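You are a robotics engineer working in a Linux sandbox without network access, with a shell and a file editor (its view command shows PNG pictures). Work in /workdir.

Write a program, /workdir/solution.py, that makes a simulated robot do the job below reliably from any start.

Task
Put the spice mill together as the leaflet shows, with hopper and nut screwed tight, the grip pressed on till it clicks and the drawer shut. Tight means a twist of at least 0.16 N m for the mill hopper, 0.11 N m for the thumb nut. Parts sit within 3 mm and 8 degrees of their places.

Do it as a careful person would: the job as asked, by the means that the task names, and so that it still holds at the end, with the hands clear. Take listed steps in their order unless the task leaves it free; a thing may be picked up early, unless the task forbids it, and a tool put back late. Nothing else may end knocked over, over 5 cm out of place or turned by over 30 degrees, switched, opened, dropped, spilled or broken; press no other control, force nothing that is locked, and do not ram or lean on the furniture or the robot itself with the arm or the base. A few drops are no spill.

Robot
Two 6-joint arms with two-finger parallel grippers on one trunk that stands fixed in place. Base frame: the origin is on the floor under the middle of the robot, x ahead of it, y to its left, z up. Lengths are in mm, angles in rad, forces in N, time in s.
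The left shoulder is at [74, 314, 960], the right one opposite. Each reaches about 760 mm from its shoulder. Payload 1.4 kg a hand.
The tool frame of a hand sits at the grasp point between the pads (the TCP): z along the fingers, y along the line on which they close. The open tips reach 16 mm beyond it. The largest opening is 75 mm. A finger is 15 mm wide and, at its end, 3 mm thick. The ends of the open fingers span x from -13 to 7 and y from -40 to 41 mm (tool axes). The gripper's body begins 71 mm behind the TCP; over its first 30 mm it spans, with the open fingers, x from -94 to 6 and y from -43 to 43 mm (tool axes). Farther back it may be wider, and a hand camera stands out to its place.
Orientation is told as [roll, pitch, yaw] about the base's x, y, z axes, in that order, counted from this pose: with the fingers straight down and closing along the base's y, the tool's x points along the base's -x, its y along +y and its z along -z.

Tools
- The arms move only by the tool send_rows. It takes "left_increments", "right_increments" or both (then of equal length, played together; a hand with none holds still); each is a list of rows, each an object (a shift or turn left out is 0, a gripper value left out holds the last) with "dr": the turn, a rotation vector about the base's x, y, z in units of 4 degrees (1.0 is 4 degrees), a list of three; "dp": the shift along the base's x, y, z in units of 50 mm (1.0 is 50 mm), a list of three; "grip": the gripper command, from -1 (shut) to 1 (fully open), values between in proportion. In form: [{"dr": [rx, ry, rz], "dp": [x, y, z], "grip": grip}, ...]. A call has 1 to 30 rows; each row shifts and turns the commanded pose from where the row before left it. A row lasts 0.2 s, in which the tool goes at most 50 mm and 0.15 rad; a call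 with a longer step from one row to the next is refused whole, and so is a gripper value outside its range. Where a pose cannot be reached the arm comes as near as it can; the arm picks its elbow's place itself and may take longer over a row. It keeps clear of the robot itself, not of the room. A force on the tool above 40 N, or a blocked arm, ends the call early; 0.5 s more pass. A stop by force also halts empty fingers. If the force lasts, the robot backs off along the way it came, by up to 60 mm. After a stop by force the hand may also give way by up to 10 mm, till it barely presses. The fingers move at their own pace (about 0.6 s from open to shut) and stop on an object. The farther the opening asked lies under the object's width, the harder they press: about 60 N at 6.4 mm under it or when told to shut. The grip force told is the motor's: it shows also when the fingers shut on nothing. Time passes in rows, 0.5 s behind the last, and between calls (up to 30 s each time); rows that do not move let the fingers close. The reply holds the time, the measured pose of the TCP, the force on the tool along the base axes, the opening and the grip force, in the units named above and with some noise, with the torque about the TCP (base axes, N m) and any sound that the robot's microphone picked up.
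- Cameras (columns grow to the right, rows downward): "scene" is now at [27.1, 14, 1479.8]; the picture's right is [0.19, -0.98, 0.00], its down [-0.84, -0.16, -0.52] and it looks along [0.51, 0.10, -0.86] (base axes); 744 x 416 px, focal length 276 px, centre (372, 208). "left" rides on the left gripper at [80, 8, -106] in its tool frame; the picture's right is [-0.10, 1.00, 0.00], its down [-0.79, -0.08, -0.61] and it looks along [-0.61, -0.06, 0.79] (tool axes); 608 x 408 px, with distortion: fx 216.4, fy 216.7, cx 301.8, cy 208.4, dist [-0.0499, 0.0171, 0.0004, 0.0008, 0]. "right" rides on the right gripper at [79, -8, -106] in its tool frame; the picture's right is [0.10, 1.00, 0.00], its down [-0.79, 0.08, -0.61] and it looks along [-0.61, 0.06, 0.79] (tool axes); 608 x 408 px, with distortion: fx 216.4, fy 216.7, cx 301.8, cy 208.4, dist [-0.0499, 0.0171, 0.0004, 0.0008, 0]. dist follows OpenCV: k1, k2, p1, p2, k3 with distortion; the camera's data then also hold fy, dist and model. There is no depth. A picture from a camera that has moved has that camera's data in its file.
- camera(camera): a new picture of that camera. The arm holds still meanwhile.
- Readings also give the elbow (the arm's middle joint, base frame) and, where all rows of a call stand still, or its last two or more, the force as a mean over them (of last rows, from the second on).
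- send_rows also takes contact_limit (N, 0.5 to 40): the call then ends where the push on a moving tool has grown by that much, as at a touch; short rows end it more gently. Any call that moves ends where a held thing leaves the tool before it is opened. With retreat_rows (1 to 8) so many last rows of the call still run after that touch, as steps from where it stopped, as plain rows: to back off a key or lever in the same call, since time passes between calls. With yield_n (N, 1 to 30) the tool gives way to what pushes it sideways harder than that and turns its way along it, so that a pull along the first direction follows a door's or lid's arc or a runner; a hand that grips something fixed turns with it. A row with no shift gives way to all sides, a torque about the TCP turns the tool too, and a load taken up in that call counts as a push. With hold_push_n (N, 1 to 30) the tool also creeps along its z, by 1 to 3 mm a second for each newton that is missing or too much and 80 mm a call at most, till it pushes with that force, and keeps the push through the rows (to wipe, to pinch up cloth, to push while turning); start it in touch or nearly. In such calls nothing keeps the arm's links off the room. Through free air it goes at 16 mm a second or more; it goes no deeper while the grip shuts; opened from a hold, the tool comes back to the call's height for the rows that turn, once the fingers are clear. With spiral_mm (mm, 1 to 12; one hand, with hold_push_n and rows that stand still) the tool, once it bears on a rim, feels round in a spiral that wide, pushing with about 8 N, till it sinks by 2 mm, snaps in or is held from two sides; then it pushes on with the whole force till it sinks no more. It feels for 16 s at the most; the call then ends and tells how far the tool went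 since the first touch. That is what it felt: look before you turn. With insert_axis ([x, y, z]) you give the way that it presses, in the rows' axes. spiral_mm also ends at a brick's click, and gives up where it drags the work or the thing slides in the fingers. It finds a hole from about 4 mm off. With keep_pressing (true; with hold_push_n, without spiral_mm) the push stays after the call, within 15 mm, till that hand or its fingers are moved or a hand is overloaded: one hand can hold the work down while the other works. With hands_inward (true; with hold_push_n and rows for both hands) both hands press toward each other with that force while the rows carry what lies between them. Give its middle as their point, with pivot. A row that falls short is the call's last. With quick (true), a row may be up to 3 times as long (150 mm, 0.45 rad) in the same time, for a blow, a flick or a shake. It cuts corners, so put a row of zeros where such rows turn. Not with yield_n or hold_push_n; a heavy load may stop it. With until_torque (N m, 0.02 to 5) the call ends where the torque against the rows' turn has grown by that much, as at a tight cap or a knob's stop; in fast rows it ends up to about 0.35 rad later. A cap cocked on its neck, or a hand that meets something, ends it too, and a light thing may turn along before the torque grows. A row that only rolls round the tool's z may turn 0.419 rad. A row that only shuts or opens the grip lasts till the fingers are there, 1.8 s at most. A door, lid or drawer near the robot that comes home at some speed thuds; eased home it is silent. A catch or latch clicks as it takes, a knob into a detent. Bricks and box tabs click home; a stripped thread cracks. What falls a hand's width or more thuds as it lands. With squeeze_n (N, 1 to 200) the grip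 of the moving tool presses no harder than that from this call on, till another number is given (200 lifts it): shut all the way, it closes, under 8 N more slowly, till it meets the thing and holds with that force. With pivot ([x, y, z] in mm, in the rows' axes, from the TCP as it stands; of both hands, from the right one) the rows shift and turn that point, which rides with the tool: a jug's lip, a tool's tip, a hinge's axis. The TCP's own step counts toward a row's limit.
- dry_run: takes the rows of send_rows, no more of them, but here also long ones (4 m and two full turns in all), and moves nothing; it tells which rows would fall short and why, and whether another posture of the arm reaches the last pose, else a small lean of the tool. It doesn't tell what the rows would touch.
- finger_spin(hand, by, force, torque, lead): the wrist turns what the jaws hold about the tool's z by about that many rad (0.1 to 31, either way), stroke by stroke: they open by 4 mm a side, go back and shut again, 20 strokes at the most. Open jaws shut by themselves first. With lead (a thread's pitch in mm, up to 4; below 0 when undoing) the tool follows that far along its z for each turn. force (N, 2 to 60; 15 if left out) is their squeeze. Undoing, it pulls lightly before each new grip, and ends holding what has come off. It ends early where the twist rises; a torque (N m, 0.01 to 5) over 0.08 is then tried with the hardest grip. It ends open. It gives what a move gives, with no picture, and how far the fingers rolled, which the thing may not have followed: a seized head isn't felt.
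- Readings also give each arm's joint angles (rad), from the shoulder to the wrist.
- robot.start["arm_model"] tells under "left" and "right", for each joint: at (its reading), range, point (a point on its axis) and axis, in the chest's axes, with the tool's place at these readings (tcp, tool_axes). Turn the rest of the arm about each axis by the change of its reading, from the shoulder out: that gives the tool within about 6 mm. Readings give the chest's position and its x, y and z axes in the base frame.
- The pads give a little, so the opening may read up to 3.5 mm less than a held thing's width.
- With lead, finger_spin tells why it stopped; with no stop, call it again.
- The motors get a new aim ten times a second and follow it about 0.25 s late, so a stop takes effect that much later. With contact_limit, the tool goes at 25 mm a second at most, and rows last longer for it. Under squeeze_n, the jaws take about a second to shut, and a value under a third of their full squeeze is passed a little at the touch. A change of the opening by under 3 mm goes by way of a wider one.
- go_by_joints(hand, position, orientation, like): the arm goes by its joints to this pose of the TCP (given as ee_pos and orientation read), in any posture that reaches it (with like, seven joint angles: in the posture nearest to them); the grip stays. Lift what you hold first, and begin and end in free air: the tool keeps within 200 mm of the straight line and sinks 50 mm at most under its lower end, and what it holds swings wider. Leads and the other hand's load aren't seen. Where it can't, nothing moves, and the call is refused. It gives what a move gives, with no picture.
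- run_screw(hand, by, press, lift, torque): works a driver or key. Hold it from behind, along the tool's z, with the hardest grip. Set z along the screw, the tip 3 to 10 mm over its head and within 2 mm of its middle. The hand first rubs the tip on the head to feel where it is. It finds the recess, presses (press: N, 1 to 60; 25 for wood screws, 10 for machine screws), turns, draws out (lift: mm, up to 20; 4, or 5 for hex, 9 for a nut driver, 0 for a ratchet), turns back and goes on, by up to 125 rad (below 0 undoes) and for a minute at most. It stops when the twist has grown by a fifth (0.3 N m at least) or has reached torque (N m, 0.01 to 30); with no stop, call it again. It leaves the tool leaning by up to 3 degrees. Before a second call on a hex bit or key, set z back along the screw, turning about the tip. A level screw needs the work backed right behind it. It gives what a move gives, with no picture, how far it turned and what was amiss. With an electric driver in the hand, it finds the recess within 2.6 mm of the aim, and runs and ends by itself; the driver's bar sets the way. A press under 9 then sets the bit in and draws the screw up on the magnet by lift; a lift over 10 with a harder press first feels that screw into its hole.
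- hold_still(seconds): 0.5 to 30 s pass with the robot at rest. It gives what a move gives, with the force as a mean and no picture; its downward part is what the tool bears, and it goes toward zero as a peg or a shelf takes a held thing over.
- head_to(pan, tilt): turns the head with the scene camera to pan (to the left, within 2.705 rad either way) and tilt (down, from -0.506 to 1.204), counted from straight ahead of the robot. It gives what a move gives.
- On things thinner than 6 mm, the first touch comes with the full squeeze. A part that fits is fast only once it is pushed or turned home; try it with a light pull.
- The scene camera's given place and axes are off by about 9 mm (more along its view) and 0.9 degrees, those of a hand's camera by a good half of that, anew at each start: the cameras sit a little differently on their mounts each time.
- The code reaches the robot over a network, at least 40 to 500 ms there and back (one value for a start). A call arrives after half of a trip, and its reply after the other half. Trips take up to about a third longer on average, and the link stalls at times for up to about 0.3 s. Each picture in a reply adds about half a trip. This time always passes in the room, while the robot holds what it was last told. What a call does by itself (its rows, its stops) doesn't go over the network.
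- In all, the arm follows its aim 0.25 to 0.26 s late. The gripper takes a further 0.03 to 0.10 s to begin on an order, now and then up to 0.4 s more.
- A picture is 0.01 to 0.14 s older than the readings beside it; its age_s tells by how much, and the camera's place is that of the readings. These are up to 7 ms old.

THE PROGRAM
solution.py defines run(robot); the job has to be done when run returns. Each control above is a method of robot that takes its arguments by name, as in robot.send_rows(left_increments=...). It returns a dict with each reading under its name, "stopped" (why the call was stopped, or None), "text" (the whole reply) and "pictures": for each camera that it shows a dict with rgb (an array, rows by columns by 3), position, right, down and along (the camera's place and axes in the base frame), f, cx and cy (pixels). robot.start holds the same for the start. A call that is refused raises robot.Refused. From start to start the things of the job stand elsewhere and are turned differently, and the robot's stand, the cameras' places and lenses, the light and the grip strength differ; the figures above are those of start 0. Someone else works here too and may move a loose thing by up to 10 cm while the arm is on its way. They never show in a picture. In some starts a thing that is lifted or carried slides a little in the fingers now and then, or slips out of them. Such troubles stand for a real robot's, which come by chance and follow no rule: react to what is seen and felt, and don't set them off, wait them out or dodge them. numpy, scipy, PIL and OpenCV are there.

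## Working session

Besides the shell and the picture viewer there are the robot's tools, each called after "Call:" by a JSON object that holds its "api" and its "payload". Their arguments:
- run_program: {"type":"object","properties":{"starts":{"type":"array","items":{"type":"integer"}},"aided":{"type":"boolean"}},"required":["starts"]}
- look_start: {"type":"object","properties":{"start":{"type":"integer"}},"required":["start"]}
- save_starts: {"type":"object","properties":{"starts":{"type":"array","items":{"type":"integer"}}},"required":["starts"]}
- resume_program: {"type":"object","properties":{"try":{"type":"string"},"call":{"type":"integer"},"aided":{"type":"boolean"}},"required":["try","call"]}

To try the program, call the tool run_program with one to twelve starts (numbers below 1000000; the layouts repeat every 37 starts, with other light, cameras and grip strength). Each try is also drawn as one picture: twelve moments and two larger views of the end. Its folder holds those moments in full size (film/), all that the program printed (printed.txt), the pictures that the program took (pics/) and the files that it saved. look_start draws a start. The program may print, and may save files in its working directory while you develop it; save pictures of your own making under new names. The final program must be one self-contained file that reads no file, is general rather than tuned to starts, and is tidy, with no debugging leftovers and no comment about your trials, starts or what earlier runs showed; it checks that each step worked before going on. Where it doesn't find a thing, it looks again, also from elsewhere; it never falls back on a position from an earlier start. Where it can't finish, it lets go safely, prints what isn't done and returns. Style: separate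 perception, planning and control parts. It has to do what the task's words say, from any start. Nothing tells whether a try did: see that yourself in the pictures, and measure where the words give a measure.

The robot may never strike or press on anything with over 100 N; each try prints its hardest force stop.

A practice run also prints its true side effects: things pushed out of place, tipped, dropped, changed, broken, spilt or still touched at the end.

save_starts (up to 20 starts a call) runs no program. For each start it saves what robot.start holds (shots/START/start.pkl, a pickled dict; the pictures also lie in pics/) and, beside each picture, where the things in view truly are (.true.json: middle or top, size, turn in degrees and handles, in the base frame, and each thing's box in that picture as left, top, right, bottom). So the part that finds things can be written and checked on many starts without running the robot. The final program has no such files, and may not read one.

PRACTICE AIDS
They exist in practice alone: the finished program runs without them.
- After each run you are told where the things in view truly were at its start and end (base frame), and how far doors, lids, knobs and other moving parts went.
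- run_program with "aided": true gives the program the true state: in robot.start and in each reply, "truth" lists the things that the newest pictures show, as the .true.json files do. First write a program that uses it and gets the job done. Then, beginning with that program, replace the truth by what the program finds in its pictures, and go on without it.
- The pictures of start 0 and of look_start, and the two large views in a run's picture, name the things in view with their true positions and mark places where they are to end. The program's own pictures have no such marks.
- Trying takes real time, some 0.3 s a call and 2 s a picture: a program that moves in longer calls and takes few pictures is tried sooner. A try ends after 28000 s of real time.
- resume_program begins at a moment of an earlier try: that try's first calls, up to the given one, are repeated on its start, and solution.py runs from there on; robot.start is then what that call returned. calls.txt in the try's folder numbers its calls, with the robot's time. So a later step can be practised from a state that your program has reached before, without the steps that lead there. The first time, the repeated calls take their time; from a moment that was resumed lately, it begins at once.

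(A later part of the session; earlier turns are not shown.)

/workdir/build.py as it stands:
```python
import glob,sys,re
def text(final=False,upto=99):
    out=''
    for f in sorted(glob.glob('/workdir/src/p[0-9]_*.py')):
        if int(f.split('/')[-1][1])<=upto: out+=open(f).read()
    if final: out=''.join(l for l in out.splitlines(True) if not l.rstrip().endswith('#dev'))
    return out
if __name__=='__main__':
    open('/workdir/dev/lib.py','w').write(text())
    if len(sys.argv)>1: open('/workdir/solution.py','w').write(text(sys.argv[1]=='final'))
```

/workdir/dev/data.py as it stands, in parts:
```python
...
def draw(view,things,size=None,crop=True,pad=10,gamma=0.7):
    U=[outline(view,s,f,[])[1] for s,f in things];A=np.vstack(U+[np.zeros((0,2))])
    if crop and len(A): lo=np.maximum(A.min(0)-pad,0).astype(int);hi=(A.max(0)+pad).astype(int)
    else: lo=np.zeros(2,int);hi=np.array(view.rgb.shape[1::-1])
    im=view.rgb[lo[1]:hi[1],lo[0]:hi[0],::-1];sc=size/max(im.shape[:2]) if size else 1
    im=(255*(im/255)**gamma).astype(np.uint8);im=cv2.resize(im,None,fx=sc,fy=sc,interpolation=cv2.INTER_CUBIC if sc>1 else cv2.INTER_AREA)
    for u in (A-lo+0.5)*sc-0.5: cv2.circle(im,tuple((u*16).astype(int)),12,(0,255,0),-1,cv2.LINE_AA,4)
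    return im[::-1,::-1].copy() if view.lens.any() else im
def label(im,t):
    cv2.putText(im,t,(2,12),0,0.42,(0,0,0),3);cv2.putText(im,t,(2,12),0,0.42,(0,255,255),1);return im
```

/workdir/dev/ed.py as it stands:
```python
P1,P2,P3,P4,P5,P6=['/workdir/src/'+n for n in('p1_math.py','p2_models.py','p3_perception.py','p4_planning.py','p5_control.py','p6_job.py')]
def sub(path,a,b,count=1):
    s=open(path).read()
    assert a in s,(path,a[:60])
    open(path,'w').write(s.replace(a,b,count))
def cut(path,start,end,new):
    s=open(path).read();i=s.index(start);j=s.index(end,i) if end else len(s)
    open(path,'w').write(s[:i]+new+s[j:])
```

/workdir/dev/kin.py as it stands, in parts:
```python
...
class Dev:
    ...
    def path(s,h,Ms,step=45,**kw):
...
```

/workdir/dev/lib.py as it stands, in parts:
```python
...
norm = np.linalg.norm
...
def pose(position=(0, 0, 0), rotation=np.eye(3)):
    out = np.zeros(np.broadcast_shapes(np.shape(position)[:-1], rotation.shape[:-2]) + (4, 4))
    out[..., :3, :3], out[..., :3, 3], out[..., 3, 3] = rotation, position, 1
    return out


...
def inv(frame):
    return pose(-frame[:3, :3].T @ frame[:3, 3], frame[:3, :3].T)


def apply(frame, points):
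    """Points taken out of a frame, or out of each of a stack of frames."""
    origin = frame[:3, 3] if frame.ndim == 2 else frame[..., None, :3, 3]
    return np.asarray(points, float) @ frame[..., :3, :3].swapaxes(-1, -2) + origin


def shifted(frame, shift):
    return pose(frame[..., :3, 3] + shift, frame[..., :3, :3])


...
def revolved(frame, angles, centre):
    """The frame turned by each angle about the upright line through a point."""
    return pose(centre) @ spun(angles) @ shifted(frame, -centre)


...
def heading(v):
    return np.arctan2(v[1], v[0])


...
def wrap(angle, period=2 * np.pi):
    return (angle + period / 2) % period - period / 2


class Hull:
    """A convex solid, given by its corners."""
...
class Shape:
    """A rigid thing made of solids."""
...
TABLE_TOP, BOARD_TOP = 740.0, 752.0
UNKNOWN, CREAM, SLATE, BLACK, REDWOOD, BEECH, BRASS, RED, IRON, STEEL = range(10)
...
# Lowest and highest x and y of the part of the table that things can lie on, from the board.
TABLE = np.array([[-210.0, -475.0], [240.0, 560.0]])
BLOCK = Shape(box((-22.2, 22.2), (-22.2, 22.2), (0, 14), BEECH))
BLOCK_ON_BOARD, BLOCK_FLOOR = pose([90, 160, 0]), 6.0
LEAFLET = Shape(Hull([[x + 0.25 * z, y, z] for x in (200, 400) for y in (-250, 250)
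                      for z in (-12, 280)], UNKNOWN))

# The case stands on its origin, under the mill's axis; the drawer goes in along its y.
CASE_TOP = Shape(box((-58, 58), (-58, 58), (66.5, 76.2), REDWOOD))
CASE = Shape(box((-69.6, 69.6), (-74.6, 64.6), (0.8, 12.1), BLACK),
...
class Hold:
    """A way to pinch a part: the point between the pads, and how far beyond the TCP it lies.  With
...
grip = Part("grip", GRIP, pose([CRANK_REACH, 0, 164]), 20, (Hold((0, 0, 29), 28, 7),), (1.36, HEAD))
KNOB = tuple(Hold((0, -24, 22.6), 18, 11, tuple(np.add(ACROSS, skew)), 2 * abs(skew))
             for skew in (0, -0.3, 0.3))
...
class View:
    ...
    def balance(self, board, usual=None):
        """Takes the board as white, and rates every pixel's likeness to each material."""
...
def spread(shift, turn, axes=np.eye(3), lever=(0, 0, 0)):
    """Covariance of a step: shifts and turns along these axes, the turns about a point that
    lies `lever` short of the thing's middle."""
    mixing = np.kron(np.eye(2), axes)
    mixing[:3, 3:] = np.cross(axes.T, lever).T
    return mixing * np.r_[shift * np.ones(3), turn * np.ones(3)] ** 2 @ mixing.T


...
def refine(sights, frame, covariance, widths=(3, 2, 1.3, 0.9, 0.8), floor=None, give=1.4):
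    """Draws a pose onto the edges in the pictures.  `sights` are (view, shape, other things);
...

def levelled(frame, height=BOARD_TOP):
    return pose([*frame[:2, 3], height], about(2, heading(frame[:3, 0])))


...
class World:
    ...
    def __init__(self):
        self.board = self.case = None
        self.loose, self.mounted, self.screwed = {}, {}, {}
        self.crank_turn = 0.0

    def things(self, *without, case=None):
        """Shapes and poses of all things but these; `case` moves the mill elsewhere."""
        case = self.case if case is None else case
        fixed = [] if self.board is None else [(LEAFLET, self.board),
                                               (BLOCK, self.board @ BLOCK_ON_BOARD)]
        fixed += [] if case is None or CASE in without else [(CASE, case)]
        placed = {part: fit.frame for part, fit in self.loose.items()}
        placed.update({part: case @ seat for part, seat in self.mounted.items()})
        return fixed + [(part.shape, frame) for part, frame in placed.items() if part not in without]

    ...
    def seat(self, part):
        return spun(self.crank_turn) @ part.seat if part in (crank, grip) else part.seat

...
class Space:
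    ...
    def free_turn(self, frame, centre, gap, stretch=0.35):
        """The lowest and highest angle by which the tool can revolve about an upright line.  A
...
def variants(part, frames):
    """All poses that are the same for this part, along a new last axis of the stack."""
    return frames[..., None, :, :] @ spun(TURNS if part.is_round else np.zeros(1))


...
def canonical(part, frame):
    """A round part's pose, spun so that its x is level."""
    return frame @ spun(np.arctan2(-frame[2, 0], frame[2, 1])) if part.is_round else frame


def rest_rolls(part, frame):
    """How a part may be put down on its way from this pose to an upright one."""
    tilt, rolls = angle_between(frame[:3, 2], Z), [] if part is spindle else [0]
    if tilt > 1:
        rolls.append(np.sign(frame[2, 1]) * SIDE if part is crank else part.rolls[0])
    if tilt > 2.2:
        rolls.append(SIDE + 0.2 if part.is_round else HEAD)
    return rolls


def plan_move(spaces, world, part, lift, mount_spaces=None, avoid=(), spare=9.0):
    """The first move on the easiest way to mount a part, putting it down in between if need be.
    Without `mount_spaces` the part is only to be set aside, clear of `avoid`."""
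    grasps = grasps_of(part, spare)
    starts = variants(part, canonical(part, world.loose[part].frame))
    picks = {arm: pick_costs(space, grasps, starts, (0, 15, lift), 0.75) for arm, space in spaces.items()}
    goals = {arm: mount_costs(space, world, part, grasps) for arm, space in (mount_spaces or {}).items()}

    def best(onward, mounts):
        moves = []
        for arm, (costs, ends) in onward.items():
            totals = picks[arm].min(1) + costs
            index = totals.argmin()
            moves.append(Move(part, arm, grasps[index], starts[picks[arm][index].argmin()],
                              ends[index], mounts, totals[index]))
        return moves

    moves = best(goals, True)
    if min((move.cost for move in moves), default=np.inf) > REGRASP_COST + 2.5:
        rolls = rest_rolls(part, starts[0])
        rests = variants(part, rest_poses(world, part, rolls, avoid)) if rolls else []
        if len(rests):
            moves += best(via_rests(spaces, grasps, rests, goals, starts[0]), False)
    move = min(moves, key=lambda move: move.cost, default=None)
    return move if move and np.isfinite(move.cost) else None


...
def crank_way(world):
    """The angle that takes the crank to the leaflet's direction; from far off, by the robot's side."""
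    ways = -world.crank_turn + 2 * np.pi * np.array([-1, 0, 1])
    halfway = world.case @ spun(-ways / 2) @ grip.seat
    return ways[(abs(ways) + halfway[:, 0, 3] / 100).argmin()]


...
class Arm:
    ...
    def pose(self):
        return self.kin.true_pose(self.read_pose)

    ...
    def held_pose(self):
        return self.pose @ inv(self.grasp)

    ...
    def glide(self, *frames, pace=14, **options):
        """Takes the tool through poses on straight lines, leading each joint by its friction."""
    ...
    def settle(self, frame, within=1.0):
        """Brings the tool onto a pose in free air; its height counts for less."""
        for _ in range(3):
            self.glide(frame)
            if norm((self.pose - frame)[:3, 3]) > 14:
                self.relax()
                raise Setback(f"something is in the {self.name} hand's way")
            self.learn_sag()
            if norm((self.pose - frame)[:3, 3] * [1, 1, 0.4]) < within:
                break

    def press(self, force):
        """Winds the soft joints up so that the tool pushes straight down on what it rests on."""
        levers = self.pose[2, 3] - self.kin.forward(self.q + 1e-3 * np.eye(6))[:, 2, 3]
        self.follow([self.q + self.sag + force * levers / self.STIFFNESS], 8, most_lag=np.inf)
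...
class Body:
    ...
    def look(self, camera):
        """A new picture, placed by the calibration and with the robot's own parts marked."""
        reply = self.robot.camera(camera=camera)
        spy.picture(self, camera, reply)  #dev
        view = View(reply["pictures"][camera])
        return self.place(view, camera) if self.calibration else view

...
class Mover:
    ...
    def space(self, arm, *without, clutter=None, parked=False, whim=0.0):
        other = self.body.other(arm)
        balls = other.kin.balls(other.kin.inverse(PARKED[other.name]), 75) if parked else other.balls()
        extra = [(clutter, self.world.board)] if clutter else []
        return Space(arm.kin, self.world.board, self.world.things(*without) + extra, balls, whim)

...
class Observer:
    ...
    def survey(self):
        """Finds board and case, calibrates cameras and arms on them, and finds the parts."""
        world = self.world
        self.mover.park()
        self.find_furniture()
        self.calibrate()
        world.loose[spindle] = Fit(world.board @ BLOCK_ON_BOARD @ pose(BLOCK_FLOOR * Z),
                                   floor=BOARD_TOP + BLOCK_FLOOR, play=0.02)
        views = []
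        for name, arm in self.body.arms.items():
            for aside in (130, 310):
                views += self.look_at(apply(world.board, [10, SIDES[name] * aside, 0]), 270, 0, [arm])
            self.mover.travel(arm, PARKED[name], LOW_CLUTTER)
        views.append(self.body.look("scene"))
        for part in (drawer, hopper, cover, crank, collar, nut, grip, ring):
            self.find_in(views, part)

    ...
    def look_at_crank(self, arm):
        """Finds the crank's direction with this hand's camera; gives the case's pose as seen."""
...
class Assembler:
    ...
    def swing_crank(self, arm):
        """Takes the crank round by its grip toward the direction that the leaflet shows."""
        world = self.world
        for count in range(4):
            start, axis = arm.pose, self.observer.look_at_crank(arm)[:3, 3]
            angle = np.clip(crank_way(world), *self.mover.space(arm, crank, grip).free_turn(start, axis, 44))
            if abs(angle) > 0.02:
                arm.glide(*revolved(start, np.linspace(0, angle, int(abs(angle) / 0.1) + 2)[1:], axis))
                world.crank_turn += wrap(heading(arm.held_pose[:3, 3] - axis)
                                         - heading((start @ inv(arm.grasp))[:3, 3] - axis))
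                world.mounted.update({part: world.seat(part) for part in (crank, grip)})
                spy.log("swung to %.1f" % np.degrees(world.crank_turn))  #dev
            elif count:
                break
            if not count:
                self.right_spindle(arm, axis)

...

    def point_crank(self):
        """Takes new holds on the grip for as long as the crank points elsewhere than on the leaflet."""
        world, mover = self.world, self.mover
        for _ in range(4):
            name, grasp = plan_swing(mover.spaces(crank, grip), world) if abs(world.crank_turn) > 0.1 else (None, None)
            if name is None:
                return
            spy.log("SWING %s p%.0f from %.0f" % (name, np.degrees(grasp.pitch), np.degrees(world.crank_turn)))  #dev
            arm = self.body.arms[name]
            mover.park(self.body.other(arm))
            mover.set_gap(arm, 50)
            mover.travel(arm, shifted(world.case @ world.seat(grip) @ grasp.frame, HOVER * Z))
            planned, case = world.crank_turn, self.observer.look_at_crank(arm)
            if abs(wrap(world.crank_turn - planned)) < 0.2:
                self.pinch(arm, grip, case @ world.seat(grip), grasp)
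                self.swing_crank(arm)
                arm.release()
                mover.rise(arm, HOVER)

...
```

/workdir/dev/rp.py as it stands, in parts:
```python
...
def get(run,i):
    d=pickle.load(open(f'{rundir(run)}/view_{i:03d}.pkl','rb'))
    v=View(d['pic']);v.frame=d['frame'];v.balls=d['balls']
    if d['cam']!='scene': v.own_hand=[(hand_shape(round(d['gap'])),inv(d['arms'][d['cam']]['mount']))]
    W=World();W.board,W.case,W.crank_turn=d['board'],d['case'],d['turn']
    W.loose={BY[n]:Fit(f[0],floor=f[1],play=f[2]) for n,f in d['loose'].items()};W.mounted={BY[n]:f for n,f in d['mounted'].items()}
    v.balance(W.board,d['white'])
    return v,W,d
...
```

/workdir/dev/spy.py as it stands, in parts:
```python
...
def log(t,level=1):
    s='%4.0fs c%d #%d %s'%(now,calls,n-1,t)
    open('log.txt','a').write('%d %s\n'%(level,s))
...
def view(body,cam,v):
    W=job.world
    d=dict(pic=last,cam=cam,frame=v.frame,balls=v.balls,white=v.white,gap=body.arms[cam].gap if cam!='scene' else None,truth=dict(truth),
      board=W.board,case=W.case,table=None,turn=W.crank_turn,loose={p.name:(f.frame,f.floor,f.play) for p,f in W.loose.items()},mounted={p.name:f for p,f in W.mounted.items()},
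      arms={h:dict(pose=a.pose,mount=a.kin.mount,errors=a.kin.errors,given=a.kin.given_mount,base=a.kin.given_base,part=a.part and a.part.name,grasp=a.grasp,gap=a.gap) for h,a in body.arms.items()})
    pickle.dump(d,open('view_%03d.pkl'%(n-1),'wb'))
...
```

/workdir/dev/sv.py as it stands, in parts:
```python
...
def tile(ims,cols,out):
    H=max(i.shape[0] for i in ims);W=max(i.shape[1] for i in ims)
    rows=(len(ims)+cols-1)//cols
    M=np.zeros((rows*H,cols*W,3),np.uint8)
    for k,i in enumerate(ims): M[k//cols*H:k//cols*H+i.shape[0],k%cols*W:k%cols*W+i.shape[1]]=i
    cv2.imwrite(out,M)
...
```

```bash
cd /workdir/dev; python3 - <<'E'
from ed import *
cut(P6,'        for count in range(4):\n            start, axis = arm.pose, self.observer.look_at_crank','    def point_crank','''        for _ in range(3):
            start, axis = arm.pose, self.observer.look_at_crank(arm)[:3, 3]
            angle = np.clip(crank_way(world), *self.mover.space(arm, crank, grip).free_turn(start, axis, 44))
            if abs(angle) < 0.02:
                break
            arm.glide(*revolved(start, np.linspace(0, angle, int(abs(angle) / 0.1) + 2)[1:], axis))
            world.crank_turn += wrap(heading(arm.held_pose[:3, 3] - axis)
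                                     - heading((start @ inv(arm.grasp))[:3, 3] - axis))
            world.mounted.update({part: world.seat(part) for part in (crank, grip)})
            spy.log("swung to %.1f" % np.degrees(world.crank_turn))  #dev

''')
sub(P2,'TABLE = np.array([[-210.0, -475.0], [240.0, 560.0]])','TABLE = np.array([[-210.0, -475.0], [280.0, 560.0]])')
cut(P2,'LEAFLET = Shape(','\n# The case stands','''# The leaflet's card stands on its origin and leans back; the room that is kept free around it; and
# the places, from the board, between which it stands.
CARD = Shape(Hull([[x + 0.577 * z, y, z] for x in (0, 0.5) for y in (-212.5, 212.5) for z in (0, 255)], UNKNOWN))
LEAFLET = Shape(Hull([[x + 0.25 * z, y, z] for x in (-18, 180) for y in (-221, 221) for z in (0, 292)], UNKNOWN))
LEAFLET_PLACES = pose(np.linspace([220, -80, TABLE_TOP - BOARD_TOP], [220, 40, TABLE_TOP - BOARD_TOP], 7))
''')
sub(P2,'''KNOB = tuple(Hold((0, -24, 22.6), 18, 11,''','''KNOB = tuple(Hold((0, -24 - 5 * abs(skew), 22.6), 18, 11,''')
sub(P3,'def levelled(','''def find_leaflet(view, board):
    """The places, from the board, in which the leaflet has to be reckoned with: the one where it is
    seen, or else the outermost ones."""
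    fit = max((refine([(view, CARD, [])], board @ place, spread((12, 12, 0.01), (1e-4, 1e-4, 0.04)),
                      (4, 3, 2, 1.3, 0.9)) for place in LEAFLET_PLACES), key=lambda fit: fit.support)
    spy.log("leaflet %.2f %s" % (fit.support, (inv(board) @ fit.frame)[:3, 3].round()))  #dev
    return [inv(board) @ fit.frame] if fit.support > 0.55 else LEAFLET_PLACES[[0, -1]]


def levelled(''')
sub(P4,'''        self.crank_turn = 0.0

''','''        self.crank_turn, self.leaflets = 0.0, LEAFLET_PLACES[[0, -1]]

''')
sub(P4,'''        fixed = [] if self.board is None else [(LEAFLET, self.board),
                                               (BLOCK, self.board @ BLOCK_ON_BOARD)]
''','''        by_board = [(LEAFLET, place) for place in self.leaflets] + [(BLOCK, BLOCK_ON_BOARD)]
        fixed = [] if self.board is None else [(shape, self.board @ place) for shape, place in by_board]
''')
sub(P6,'''        views.append(self.body.look("scene"))
''','''        views.append(self.body.look("scene"))
        world.leaflets = find_leaflet(views[-1], world.board)
''')
sub(P4,'''def rest_rolls(''','''def on_floor(part, fit):
    """A loose part's pose, raised by as much as it seems to be sunk in what it lies on."""
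    lowest = apply(fit.frame, part.shape.corners)[:, 2].min()
    return shifted(fit.frame, max(0, (fit.floor or lowest) - lowest) * Z)


def rest_rolls(''')
sub(P4,'starts = variants(part, canonical(part, world.loose[part].frame))','starts = variants(part, canonical(part, on_floor(part, world.loose[part])))')
sub('spy.py',"turn=W.crank_turn,","turn=W.crank_turn,leaflets=W.leaflets,")
sub('rp.py',"    v.balance(W.board","    if 'leaflets' in d: W.leaflets=d['leaflets']\n    v.balance(W.board")
E
cd ..; python3 build.py; cd dev; cat > t_leaf3.py <<'E'
from rp import *
import sys
ims=[]
runs=sorted(glob.glob('../runs/03[3-8]_*'))+sorted(glob.glob('../runs/040_*'))
for r in runs:
    run=os.path.basename(r)
    try:
      for i in range(15,25):
        v,W,d=get(run,i)
        if d['cam']=='scene': break
    except Exception as e: print(run,e);continue
    t=time.time()
    fits=[refine([(v, CARD, [])], W.board @ place, spread((12, 12, 0.01), (1e-4, 1e-4, 0.04)),(4, 3, 2, 1.3, 0.9)) for place in LEAFLET_PLACES]
    f=max(fits,key=lambda f:f.support);L=inv(W.board)@f.frame
    print(run,'%.2f'%f.support,L[:3,3].round(),'%.1f'%np.degrees(heading(L[:3,0])),' '.join('%.2f@%.0f'%(g.support,(inv(W.board)@g.frame)[1,3]) for g in fits),'%.1fs'%(time.time()-t))
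    if run.startswith('040'): ims.append(label(draw(v,[(CARD,f.frame)],400,pad=20),run))
tile(ims,4,'../v/a.png')
E
python3 t_leaf3.py
```

```text
033_start148 0.00 [220. -80. -12.] -0.0 0.00@-80 0.00@-60 0.00@-40 0.00@-20 0.00@-0 0.00@20 0.00@40 0.0s
033_start149 0.00 [220. -80. -12.] 0.0 0.00@-80 0.00@-60 0.00@-40 0.00@-20 0.00@0 0.00@20 0.00@40 0.0s
033_start150 0.00 [220. -80. -12.] 0.0 0.00@-80 0.00@-60 0.00@-40 0.00@-20 0.00@0 0.00@20 0.00@40 0.0s
033_start152 0.00 [220. -80. -12.] 0.0 0.00@-80 0.00@-60 0.00@-40 0.00@-20 0.00@0 0.00@20 0.00@40 0.0s
033_start153 0.00 [220. -80. -12.] -0.0 0.00@-80 0.00@-60 0.00@-40 0.00@-20 0.00@0 0.00@20 0.00@40 0.0s
033_start154 0.00 [220. -80. -12.] -0.0 0.00@-80 0.00@-60 0.00@-40 0.00@-20 0.00@0 0.00@20 0.00@40 0.0s
033_start155 0.00 [220. -80. -12.] 0.0 0.00@-80 0.00@-60 0.00@-40 0.00@-20 0.00@0 0.00@20 0.00@40 0.0s
033_start160 0.00 [220. -80. -12.] -0.0 0.00@-80 0.00@-60 0.00@-40 0.00@-20 0.00@-0 0.00@20 0.00@40 0.0s
033_start161 0.00 [220. -80. -12.] -0.0 0.00@-80 0.00@-60 0.00@-40 0.00@-20 0.00@0 0.00@20 0.00@40 0.0s
033_start163 0.00 [220. -80. -12.] 0.0 0.00@-80 0.00@-60 0.00@-40 0.00@-20 0.00@0 0.00@20 0.00@40 0.0s
033_start164 0.00 [220. -80. -12.] -0.0 0.00@-80 0.00@-60 0.00@-40 0.00@-20 0.00@0 0.00@20 0.00@40 0.0s
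033_start166 0.00 [220. -80. -12.] -0.0 0.00@-80 0.00@-60 0.00@-40 0.00@-20 0.00@-0 0.00@20 0.00@40 0.0s
034_start190 0.00 [220. -80. -12.] 0.0 0.00@-80 0.00@-60 0.00@-40 0.00@-20 0.00@0 0.00@20 0.00@40 0.0s
034_start204 0.00 [220. -80. -12.] -0.0 0.00@-80 0.00@-60 0.00@-40 0.00@-20 0.00@0 0.00@20 0.00@40 0.0s
034_start205 0.00 [220. -80. -12.] 0.0 0.00@-80 0.00@-60 0.00@-40 0.00@-20 0.00@0 0.00@20 0.00@40 0.0s
034_start206 0.00 [220. -80. -12.] 0.0 0.00@-80 0.00@-60 0.00@-40 0.00@-20 0.00@0 0.00@20 0.00@40 0.0s
034_start209 0.00 [220. -80. -12.] 0.0 0.00@-80 0.00@-60 0.00@-40 0.00@-20 0.00@0 0.00@20 0.00@40 0.0s
034_start210 0.00 [220. -80. -12.] 0.0 0.00@-80 0.00@-60 0.00@-40 0.00@-20 0.00@0 0.00@20 0.00@40 0.0s
034_start211 0.00 [220. -80. -12.] -0.0 0.00@-80 0.00@-60 0.00@-40 0.00@-20 0.00@0 0.00@20 0.00@40 0.0s
034_start212 0.00 [220. -80. -12.] 0.0 0.00@-80 0.00@-60 0.00@-40 0.00@-20 0.00@0 0.00@20 0.00@40 0.0s
034_start213 0.00 [220. -80. -12.] -0.0 0.00@-80 0.00@-60 0.00@-40 0.00@-20 0.00@0 0.00@20 0.00@40 0.0s
034_start215 0.00 [220. -80. -12.] -0.0 0.00@-80 0.00@-60 0.00@-40 0.00@-20 0.00@0 0.00@20 0.00@40 0.0s
034_start216 0.00 [220. -80. -12.] 0.0 0.00@-80 0.00@-60 0.00@-40 0.00@-20 0.00@0 0.00@20 0.00@40 0.0s
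034_start217 0.00 [220. -80. -12.] 0.0 0.00@-80 0.00@-60 0.00@-40 0.00@-20 0.00@0 0.00@20 0.00@40 0.0s
035_start222 0.00 [220. -80. -12.] -0.0 0.00@-80 0.00@-60 0.00@-40 0.00@-20 0.00@0 0.00@20 0.00@40 0.0s
035_start229 0.00 [220. -80. -12.] -0.0 0.00@-80 0.00@-60 0.00@-40 0.00@-20 0.00@0 0.00@20 0.00@40 0.0s
035_start232 0.00 [220. -80. -12.] 0.0 0.00@-80 0.00@-60 0.00@-40 0.00@-20 0.00@-0 0.00@20 0.00@40 0.0s
035_start236 0.00 [220. -80. -12.] 0.0 0.00@-80 0.00@-60 0.00@-40 0.00@-20 0.00@-0 0.00@20 0.00@40 0.0s
035_start241 0.00 [220. -80. -12.] 0.0 0.00@-80 0.00@-60 0.00@-40 0.00@-20 0.00@0 0.00@20 0.00@40 0.0s
035_start247 0.00 [220. -80. -12.] -0.0 0.00@-80 0.00@-60 0.00@-40 0.00@-20 0.00@-0 0.00@20 0.00@40 0.0s
035_start248 0.00 [220. -80. -12.] 0.0 0.00@-80 0.00@-60 0.00@-40 0.00@-20 0.00@0 0.00@20 0.00@40 0.0s
035_start250 0.00 [220. -80. -12.] 0.0 0.00@-80 0.00@-60 0.00@-40 0.00@-20 0.00@0 0.00@20 0.00@40 0.0s
035_start254 0.00 [220. -80. -12.] -0.0 0.00@-80 0.00@-60 0.00@-40 0.00@-20 0.00@0 0.00@20 0.00@40 0.0s
035_start256 0.00 [220. -80. -12.] 0.0 0.00@-80 0.00@-60 0.00@-40 0.00@-20 0.00@0 0.00@20 0.00@40 0.0s
035_start257 0.00 [220. -80. -12.] -0.0 0.00@-80 0.00@-60 0.00@-40 0.00@-20 0.00@0 0.00@20 0.00@40 0.0s
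035_start258 0.00 [220. -80. -12.] 0.0 0.00@-80 0.00@-60 0.00@-40 0.00@-20 0.00@0 0.00@20 0.00@40 0.0s
036_start260 0.00 [220. -80. -12.] 0.0 0.00@-80 0.00@-60 0.00@-40 0.00@-20 0.00@-0 0.00@20 0.00@40 0.0s
036_start261 0.00 [220. -80. -12.] -0.0 0.00@-80 0.00@-60 0.00@-40 0.00@-20 0.00@0 0.00@20 0.00@40 0.0s
036_start262 0.00 [220. -80. -12.] -0.0 0.00@-80 0.00@-60 0.00@-40 0.00@-20 0.00@0 0.00@20 0.00@40 0.0s
036_start263 0.00 [220. -80. -12.] -0.0 0.00@-80 0.00@-60 0.00@-40 0.00@-20 0.00@0 0.00@20 0.00@40 0.0s
036_start264 0.00 [220. -80. -12.] -0.0 0.00@-80 0.00@-60 0.00@-40 0.00@-20 0.00@0 0.00@20 0.00@40 0.0s
036_start265 0.00 [220. -80. -12.] -0.0 0.00@-80 0.00@-60 0.00@-40 0.00@-20 0.00@0 0.00@20 0.00@40 0.0s
036_start267 0.00 [220. -80. -12.] 0.0 0.00@-80 0.00@-60 0.00@-40 0.00@-20 0.00@0 0.00@20 0.00@40 0.0s
036_start268 0.00 [220. -80. -12.] -0.0 0.00@-80 0.00@-60 0.00@-40 0.00@-20 0.00@-0 0.00@20 0.00@40 0.0s
036_start270 0.00 [220. -80. -12.] -0.0 0.00@-80 0.00@-60 0.00@-40 0.00@-20 0.00@0 0.00@20 0.00@40 0.0s
036_start285 0.00 [220. -80. -12.] -0.0 0.00@-80 0.00@-60 0.00@-40 0.00@-20 0.00@0 0.00@20 0.00@40 0.0s
036_start293 0.00 [220. -80. -12.] -0.0 0.00@-80 0.00@-60 0.00@-40 0.00@-20 0.00@0 0.00@20 0.00@40 0.0s
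036_start294 0.00 [220. -80. -12.] -0.0 0.00@-80 0.00@-60 0.00@-40 0.00@-20 0.00@0 0.00@20 0.00@40 0.0s
037_start299 0.00 [220. -80. -12.] 0.0 0.00@-80 0.00@-60 0.00@-40 0.00@-20 0.00@0 0.00@20 0.00@40 0.0s
037_start302 0.00 [220. -80. -12.] 0.0 0.00@-80 0.00@-60 0.00@-40 0.00@-20 0.00@0 0.00@20 0.00@40 0.0s
037_start308 0.00 [220. -80. -12.] -0.0 0.00@-80 0.00@-60 0.00@-40 0.00@-20 0.00@0 0.00@20 0.00@40 0.0s
037_start309 0.00 [220. -80. -12.] 0.0 0.00@-80 0.00@-60 0.00@-40 0.00@-20 0.00@0 0.00@20 0.00@40 0.0s
037_start311 0.00 [220. -80. -12.] 0.0 0.00@-80 0.00@-60 0.00@-40 0.00@-20 0.00@0 0.00@20 0.00@40 0.0s
037_start312 0.00 [220. -80. -12.] 0.0 0.00@-80 0.00@-60 0.00@-40 0.00@-20 0.00@0 0.00@20 0.00@40 0.0s
037_start313 0.00 [220. -80. -12.] 0.0 0.00@-80 0.00@-60 0.00@-40 0.00@-20 0.00@0 0.00@20 0.00@40 0.0s
037_start314 0.00 [220. -80. -12.] -0.0 0.00@-80 0.00@-60 0.00@-40 0.00@-20 0.00@0 0.00@20 0.00@40 0.0s
037_start316 0.00 [220. -80. -12.] -0.0 0.00@-80 0.00@-60 0.00@-40 0.00@-20 0.00@0 0.00@20 0.00@40 0.0s
037_start317 0.00 [220. -80. -12.] -0.0 0.00@-80 0.00@-60 0.00@-40 0.00@-20 0.00@0 0.00@20 0.00@40 0.0s
037_start318 0.00 [220. -80. -12.] -0.0 0.00@-80 0.00@-60 0.00@-40 0.00@-20 0.00@-0 0.00@20 0.00@40 0.0s
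037_start319 0.00 [220. -80. -12.] -0.0 0.00@-80 0.00@-60 0.00@-40 0.00@-20 0.00@-0 0.00@20 0.00@40 0.0s
038_start320 0.00 [220. -80. -12.] -0.0 0.00@-80 0.00@-60 0.00@-40 0.00@-20 0.00@0 0.00@20 0.00@40 0.0s
038_start323 0.00 [220. -80. -12.] 0.0 0.00@-80 0.00@-60 0.00@-40 0.00@-20 0.00@0 0.00@20 0.00@40 0.0s
038_start325 0.00 [220. -80. -12.] 0.0 0.00@-80 0.00@-60 0.00@-40 0.00@-20 0.00@0 0.00@20 0.00@40 0.0s
038_start326 0.00 [220. -80. -12.] 0.0 0.00@-80 0.00@-60 0.00@-40 0.00@-20 0.00@0 0.00@20 0.00@40 0.0s
038_start327 0.00 [220. -80. -12.] -0.0 0.00@-80 0.00@-60 0.00@-40 0.00@-20 0.00@0 0.00@20 0.00@40 0.0s
038_start329 0.00 [220. -80. -12.] 0.0 0.00@-80 0.00@-60 0.00@-40 0.00@-20 0.00@0 0.00@20 0.00@40 0.0s
038_start333 0.00 [220. -80. -12.] 0.0 0.00@-80 0.00@-60 0.00@-40 0.00@-20 0.00@0 0.00@20 0.00@40 0.0s
038_start334 0.00 [220. -80. -12.] 0.0 0.00@-80 0.00@-60 0.00@-40 0.00@-20 0.00@0 0.00@20 0.00@40 0.0s
038_start335 0.00 [220. -80. -12.] -0.0 0.00@-80 0.00@-60 0.00@-40 0.00@-20 0.00@0 0.00@20 0.00@40 0.0s
038_start337 0.00 [220. -80. -12.] 0.0 0.00@-80 0.00@-60 0.00@-40 0.00@-20 0.00@0 0.00@20 0.00@40 0.0s
038_start338 0.00 [220. -80. -12.] -0.0 0.00@-80 0.00@-60 0.00@-40 0.00@-20 0.00@0 0.00@20 0.00@40 0.0s
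038_start340 0.00 [220. -80. -12.] -0.0 0.00@-80 0.00@-60 0.00@-40 0.00@-20 0.00@0 0.00@20 0.00@40 0.0s
040_start1021 0.00 [220. -80. -12.] -0.0 0.00@-80 0.00@-60 0.00@-40 0.00@-20 0.00@0 0.00@20 0.00@40 0.0s
040_start1025 0.00 [220. -80. -12.] -0.0 0.00@-80 0.00@-60 0.00@-40 0.00@-20 0.00@0 0.00@20 0.00@40 0.0s
040_start1028 0.00 [220. -80. -12.] 0.0 0.00@-80 0.00@-60 0.00@-40 0.00@-20 0.00@-0 0.00@20 0.00@40 0.0s
040_start341 0.00 [220. -80. -12.] -0.0 0.00@-80 0.00@-60 0.00@-40 0.00@-20 0.00@0 0.00@20 0.00@40 0.0s
040_start342 0.00 [220. -80. -12.] 0.0 0.00@-80 0.00@-60 0.00@-40 0.00@-20 0.00@-0 0.00@20 0.00@40 0.0s
040_start343 0.00 [220. -80. -12.] -0.0 0.00@-80 0.00@-60 0.00@-40 0.00@-20 0.00@0 0.00@20 0.00@40 0.0s
040_start344 0.00 [220. -80. -12.] -0.0 0.00@-80 0.00@-60 0.00@-40 0.00@-20 0.00@0 0.00@20 0.00@40 0.0s
040_start347 0.00 [220. -80. -12.] 0.0 0.00@-80 0.00@-60 0.00@-40 0.00@-20 0.00@0 0.00@20 0.00@40 0.0s
040_start352 0.00 [220. -80. -12.] 0.0 0.00@-80 0.00@-60 0.00@-40 0.00@-20 0.00@0 0.00@20 0.00@40 0.0s
040_start367 0.00 [220. -80. -12.] 0.0 0.00@-80 0.00@-60 0.00@-40 0.00@-20 0.00@0 0.00@20 0.00@40 0.0s
040_start368 0.00 [220. -80. -12.] 0.0 0.00@-80 0.00@-60 0.00@-40 0.00@-20 0.00@0 0.00@20 0.00@40 0.0s
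040_start369 0.00 [220. -80. -12.] -0.0 0.00@-80 0.00@-60 0.00@-40 0.00@-20 0.00@0 0.00@20 0.00@40 0.0s
```

View /workdir/v/a.png

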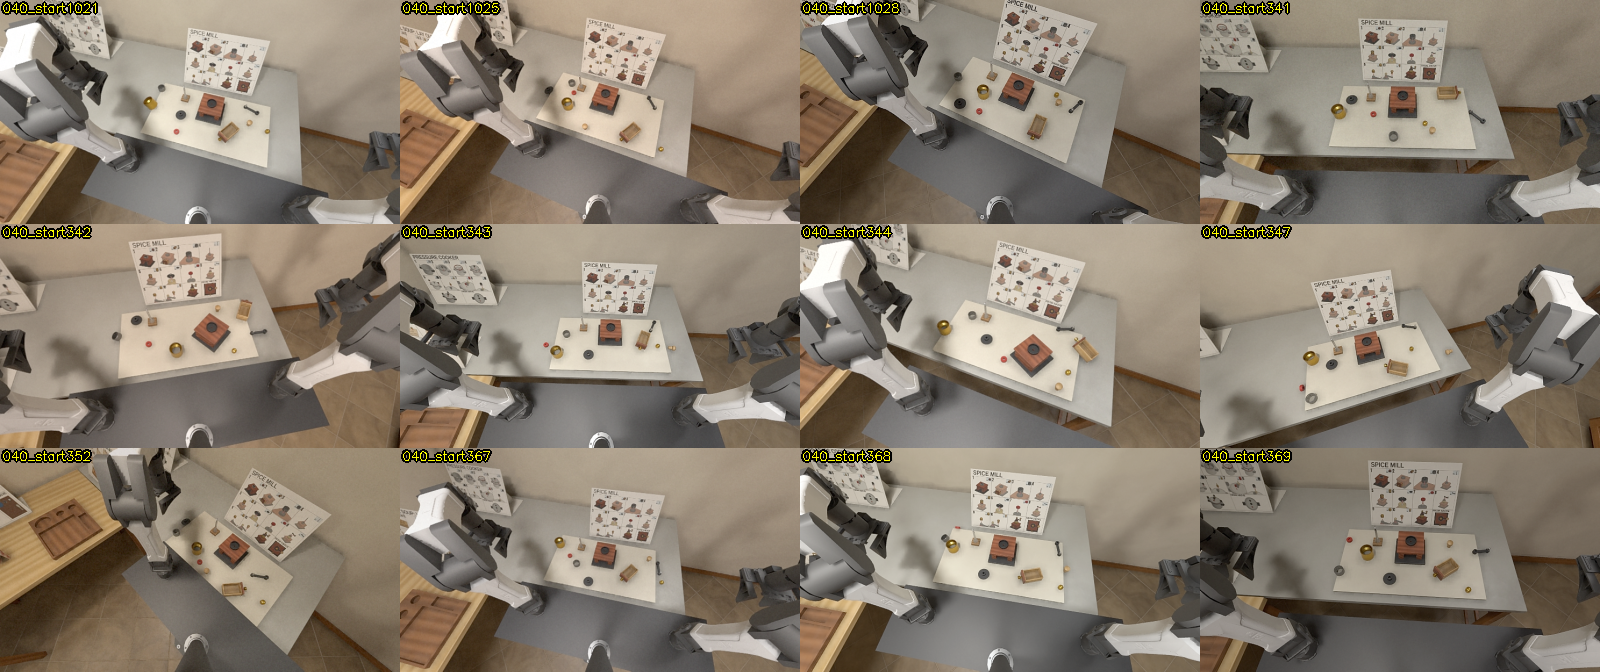

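```bash
cd /workdir/dev; python3 - <<'E'
from ed import *
sub(P2,'for z in (0, 255)], UNKNOWN))','for z in (0, 255)], CREAM))')
sub('t_leaf3.py',"""' '.join('%.2f@%.0f'%(g.support,(inv(W.board)@g.frame)[1,3]) for g in fits),'%.1fs'%(time.time()-t))""","""'2nd %.2f'%max([g.support for g in fits if norm((g.frame-f.frame)[:3,3])>8],default=0),end=' | ')""")
E
cd ..; python3 build.py; cd dev; python3 t_leaf3.py | sed 's/_start/:/g; s/ -12\.//g' | fold -w 200
```

```text
033:148 0.81 [234. -19.] -1.3 2nd 0.60 | 033:149 0.82 [234.  -1.] 2.8 2nd 0.62 | 033:150 0.81 [225.  -0.] -0.8 2nd 0.57 | 033:152 0.79 [238.  -7.] -1.0 2nd 0.61 | 033:153 0.82 [226.  -8.] 0.4 2nd 0.60
 | 033:154 0.82 [234.   9.] 2.2 2nd 0.61 | 033:155 0.81 [238. -56.] 1.8 2nd 0.58 | 033:160 0.80 [244.  -1.] -0.2 2nd 0.58 | 033:161 0.81 [234. -15.] 1.6 2nd 0.60 | 033:163 0.83 [233.  22.] -1.5 2nd 0.
58 | 033:164 0.81 [227. -54.] -1.1 2nd 0.57 | 033:166 0.80 [236.   1.] 1.6 2nd 0.58 | 034:190 0.84 [224.  -8.] 0.5 2nd 0.63 | 034:204 0.80 [234. -18.] -2.5 2nd 0.78 | 034:205 0.83 [233. -82.] -0.7 2nd
 0.61 | 034:206 0.84 [223. -19.] 0.8 2nd 0.63 | 034:209 0.82 [238.  32.] -1.2 2nd 0.60 | 034:210 0.82 [238.  11.] 0.4 2nd 0.61 | 034:211 0.47 [237.  65.] -1.6 2nd 0.41 | 034:212 0.81 [235.  -2.] -2.9 
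2nd 0.60 | 034:213 0.82 [231.  16.] -1.2 2nd 0.61 | 034:215 0.81 [245.   4.] 0.3 2nd 0.59 | 034:216 0.83 [239.   4.] 0.1 2nd 0.61 | 034:217 0.80 [232.   7.] 1.8 2nd 0.57 | 035:222 0.82 [233. -17.] -0.
8 2nd 0.62 | 035:229 0.81 [240. -59.] 1.0 2nd 0.60 | 035:232 0.82 [238. -33.] -1.8 2nd 0.59 | 035:236 0.83 [238.  -5.] -0.4 2nd 0.63 | 035:241 0.82 [234. -18.] -2.1 2nd 0.61 | 035:247 0.81 [237.   9.]
 0.5 2nd 0.58 | 035:248 0.82 [239.   7.] 0.3 2nd 0.62 | 035:250 0.81 [231.  15.] -0.9 2nd 0.60 | 035:254 0.83 [230.  12.] 2.0 2nd 0.60 | 035:256 0.82 [236. -78.] 2.3 2nd 0.60 | 035:257 0.82 [230.   6.
] 0.7 2nd 0.61 | 035:258 0.82 [231.   2.] 0.1 2nd 0.62 | 036:260 0.82 [233.  -2.] 2.3 2nd 0.61 | 036:261 0.83 [224.  -5.] -0.3 2nd 0.64 | 036:262 0.81 [234.  -3.] 0.2 2nd 0.80 | 036:263 0.80 [238.  -6
.] -1.2 2nd 0.64 | 036:264 0.83 [227.  -7.] 1.0 2nd 0.61 | 036:265 0.79 [236.   4.] 2.3 2nd 0.61 | 036:267 0.83 [236.  10.] -1.4 2nd 0.59 | 036:268 0.81 [232. -17.] -0.3 2nd 0.61 | 036:270 0.85 [225. 
  1.] -0.2 2nd 0.53 | 036:285 0.83 [238.   7.] 0.1 2nd 0.62 | 036:293 0.80 [235. -74.] 1.9 2nd 0.63 | 036:294 0.80 [231.   3.] 0.5 2nd 0.59 | 037:299 0.82 [235.  -3.] 0.3 2nd 0.63 | 037:302 0.81 [235.
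   8.] 2.4 2nd 0.58 | 037:308 0.82 [243.   3.] 0.2 2nd 0.57 | 037:309 0.82 [233.] 1.4 2nd 0.60 | 037:311 0.82 [235.  21.] -1.6 2nd 0.59 | 037:312 0.82 [229. -54.] -1.1 2nd 0.59 | 037:313 0.83 [236.  2
2.] 1.7 2nd 0.57 | 037:314 0.82 [234.   4.] 1.7 2nd 0.58 | 037:316 0.84 [232. -84.] -0.4 2nd 0.63 | 037:317 0.83 [224. -17.] 1.2 2nd 0.61 | 037:318 0.82 [240.   1.] 0.9 2nd 0.64 | 037:319 0.83 [242.  
-7.] 1.7 2nd 0.61 | 038:320 0.82 [240.  33.] -1.1 2nd 0.61 | 038:323 0.82 [234.  -0.] -1.8 2nd 0.59 | 038:325 0.81 [233.   7.] -0.5 2nd 0.58 | 038:326 0.83 [244.   2.] 0.2 2nd 0.63 | 038:327 0.83 [239
.   5.] 0.1 2nd 0.59 | 038:329 0.79 [238.  -1.] 2.1 2nd 0.79 | 038:333 0.80 [232. -14.] -0.8 2nd 0.61 | 038:334 0.81 [233.  -4.] 2.3 2nd 0.60 | 038:335 0.82 [226.  -3.] -0.4 2nd 0.61 | 038:337 0.82 [2
37.  -3.] -1.5 2nd 0.66 | 038:338 0.82 [227.  -9.] 0.1 2nd 0.61 | 038:340 0.79 [240. -60.] 1.4 2nd 0.58 | 040:1021 0.81 [239.   2.] 1.3 2nd 0.60 | 040:1025 0.82 [239.   7.] 0.1 2nd 0.62 | 040:1028 0.8
2 [233.   6.] -0.5 2nd 0.60 | 040:341 0.82 [235.  10.] -1.3 2nd 0.64 | 040:342 0.80 [234.] -0.4 2nd 0.61 | 040:343 0.81 [238. -35.] -1.8 2nd 0.58 | 040:344 0.81 [234.   4.] -2.5 2nd 0.61 | 040:347 0.8
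3 [238.  -5.] -0.1 2nd 0.62 | 040:352 0.79 [236. -18.] -2.5 2nd 0.62 | 040:367 0.81 [234. -75.] 2.4 2nd 0.62 | 040:368 0.81 [229.   6.] 0.5 2nd 0.60 | 040:369 0.80 [231.  -3.] 0.3 2nd 0.59 | 
```

View /workdir/v/a.png

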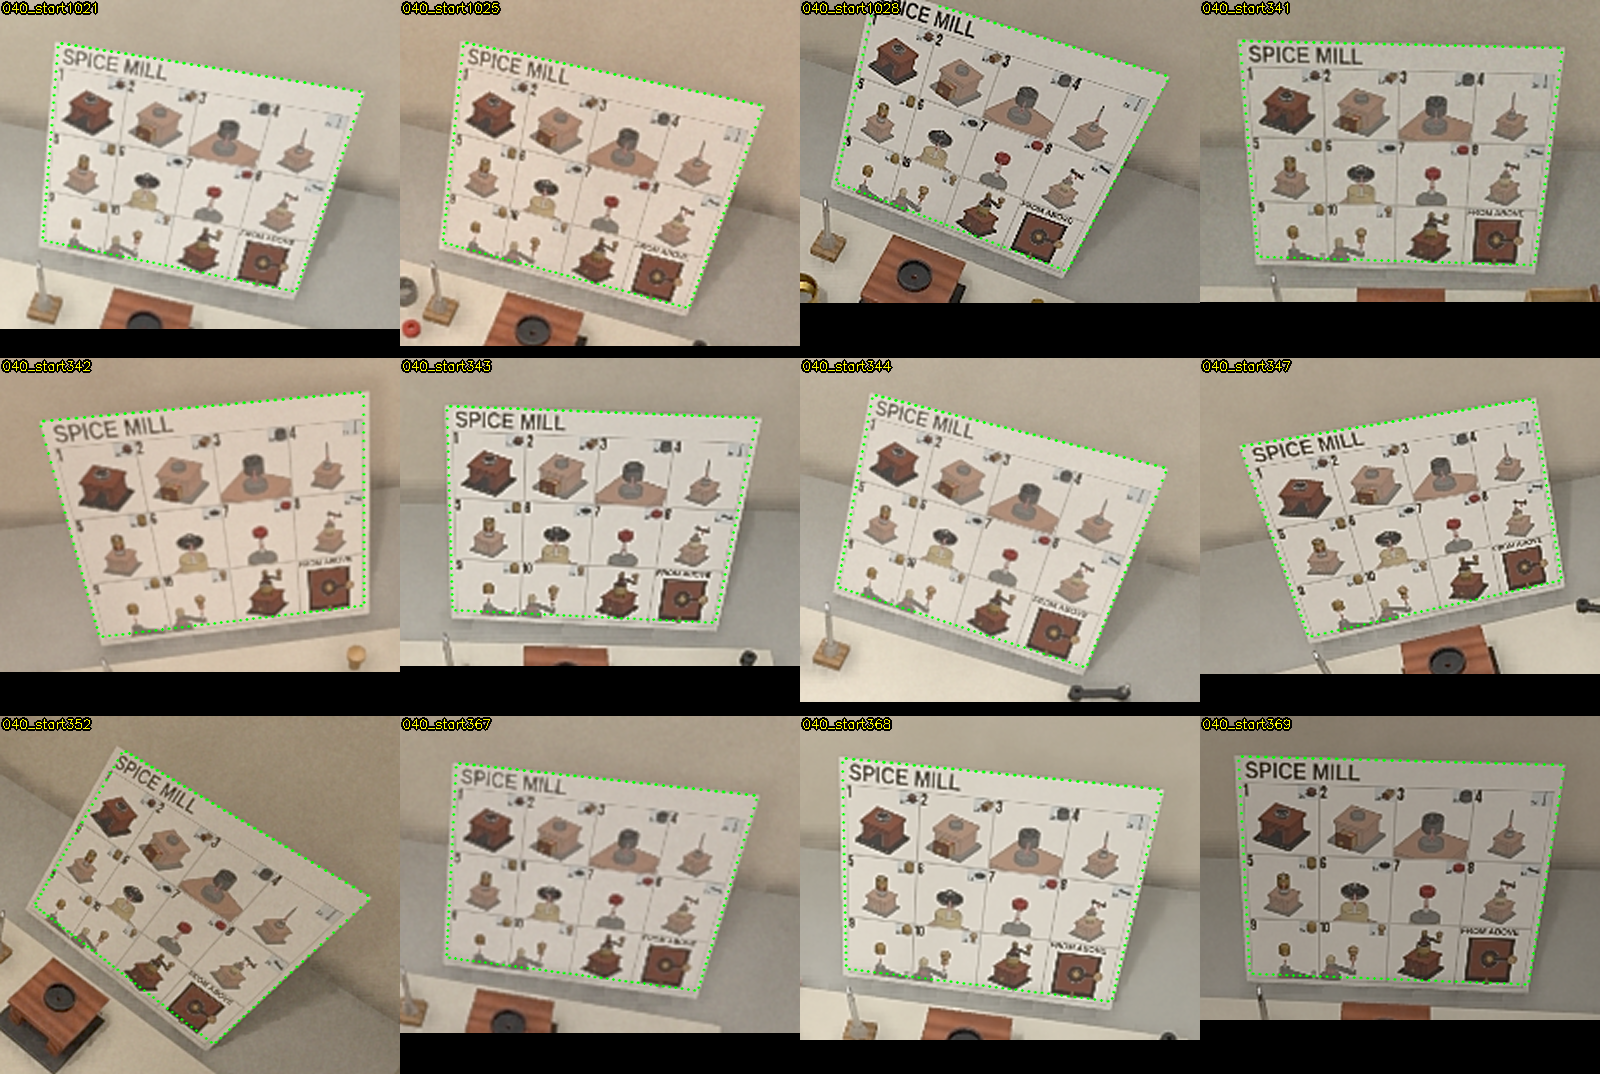

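```bash
cd /workdir/dev; cat > t_leaf4.py <<'E'
from rp import *
runs=sorted(glob.glob('../runs/040_*'))
D=[]
for r in runs:
    run=os.path.basename(r)
    for i in range(15,25):
        v,W,d=get(run,i)
        if d['cam']=='scene': break
    f=max([refine([(v, CARD, [])], W.board @ place, spread((12, 12, 0.01), (1e-4, 1e-4, 0.04)),(4, 3, 2, 1.3, 0.9)) for place in LEAFLET_PLACES],key=lambda f:f.support)
    D.append((v,f.frame@pose([-10,0,0])))
res=[]
for w in (210,213,216):
  for h in (255,260,265,270,275):
    for s in (0.45,0.5,0.55,0.6,0.65):
        C=Shape(Hull([[x+s*z,y,z] for x in (0,.5) for y in (-w,w) for z in (0,h)],CREAM))
        res.append((np.mean([refine([(v,C,[])],F,spread((12, 12, 0.01), (1e-4, 1e-4, 0.04)),(2,1.3,0.9,0.6)).support for v,F in D]),w,h,s))
for r in sorted(res)[::-1][:10]: print(r)
E
python3 t_leaf4.py; python3 rp.py ../v/a.png 1 744 raw 034_start211:15
```

```text
(np.float64(0.8648661672119718), 213, 260, 0.6)
(np.float64(0.8500024688063906), 213, 265, 0.55)
(np.float64(0.8463658292955064), 216, 255, 0.65)
(np.float64(0.8437680440576588), 213, 255, 0.65)
(np.float64(0.8252742940947129), 210, 255, 0.65)
(np.float64(0.8248961209842465), 210, 260, 0.6)
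(np.float64(0.8225610034327723), 216, 260, 0.6)
(np.float64(0.8224161673146692), 210, 265, 0.55)
(np.float64(0.8176538237017142), 210, 275, 0.5)
(np.float64(0.8109808816399404), 216, 255, 0.6)
```

View /workdir/v/a.png

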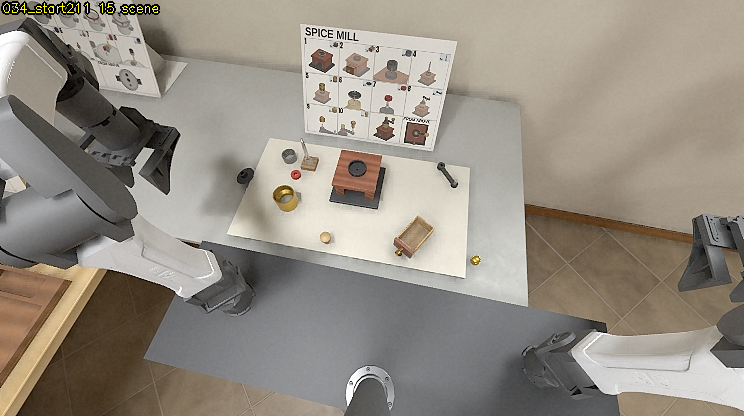

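```bash
cd /workdir/dev; python3 - <<'E'
from ed import *
cut(P2,"# The leaflet's card stands",'\n# The case stands','''# The leaflet's card, which leans back from its origin; the room that is kept free around it; and the
# range of places, from the board, in which it stands.
CARD = Shape(Hull([[x + 0.58 * z, y, z] for x in (0, 0.5) for y in (-213, 213) for z in (0, 262)], CREAM))
LEAFLET = Shape(Hull([[x + 0.25 * z, y, z] for x in (-15, 185) for y in (-221, 221) for z in (0, 292)], UNKNOWN))
LEAFLET_PLACES = pose([[x, y, TABLE_TOP - BOARD_TOP] for y in range(-80, 41, 20) for x in (210, 230)])
''')
sub(P3,'fit.support > 0.55 else LEAFLET_PLACES[[0, -1]]','fit.support > 0.72 else LEAFLET_PLACES[[0, -2]]')
sub(P4,'0.0, LEAFLET_PLACES[[0, -1]]','0.0, LEAFLET_PLACES[[0, -2]]')
E
cd ..; python3 build.py; cd dev; python3 t_leaf3.py | tr '|' '\n' | sed 's/[][]/ /g' | awk 'NF>5{print $2,$3,$4,$6,$8,$1}' | sort -n > /tmp/l.txt; head -5 /tmp/l.txt; tail -2 /tmp/l.txt; sort -k2 -n /tmp/l.txt | sed -n '1,4p;$p';  sort -k3 -n /tmp/l.txt | sed -n '1,2p;$p'; sort -k5 -n /tmp/l.txt | tail -3; wc -l /tmp/l.txt
```

```text
0.59 227. 57. 1.1 0.50 034_start211
0.83 220. -17. -2.4 0.66 040_start352
0.86 212. -54. -1.3 0.60 033_start164
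0.86 219. -0. 0.4 0.64 037_start299
0.86 219. -16. -2.4 0.64 034_start204
0.88 229. 3. -0.3 0.63 034_start215
0.89 218. 6. -2.6 0.55 036_start270
0.88 207. -19. 0.4 0.64 034_start206
0.87 208. -18. 0.8 0.62 037_start317
0.88 209. -1. -0.4 0.66 036_start261
0.88 209. -1. -0.8 0.62 033_start150
0.88 229. 3. -0.3 0.63 034_start215
0.88 217. -83. -0.4 0.65 037_start316
0.88 217. -83. -0.6 0.63 034_start205
0.59 227. 57. 1.1 0.50 034_start211
0.88 222. -3. -1.3 0.67 036_start263
0.88 225. 3. 0.8 0.67 037_start318
0.87 217. -15. -1.0 0.71 035_start222
84 /tmp/l.txt
```

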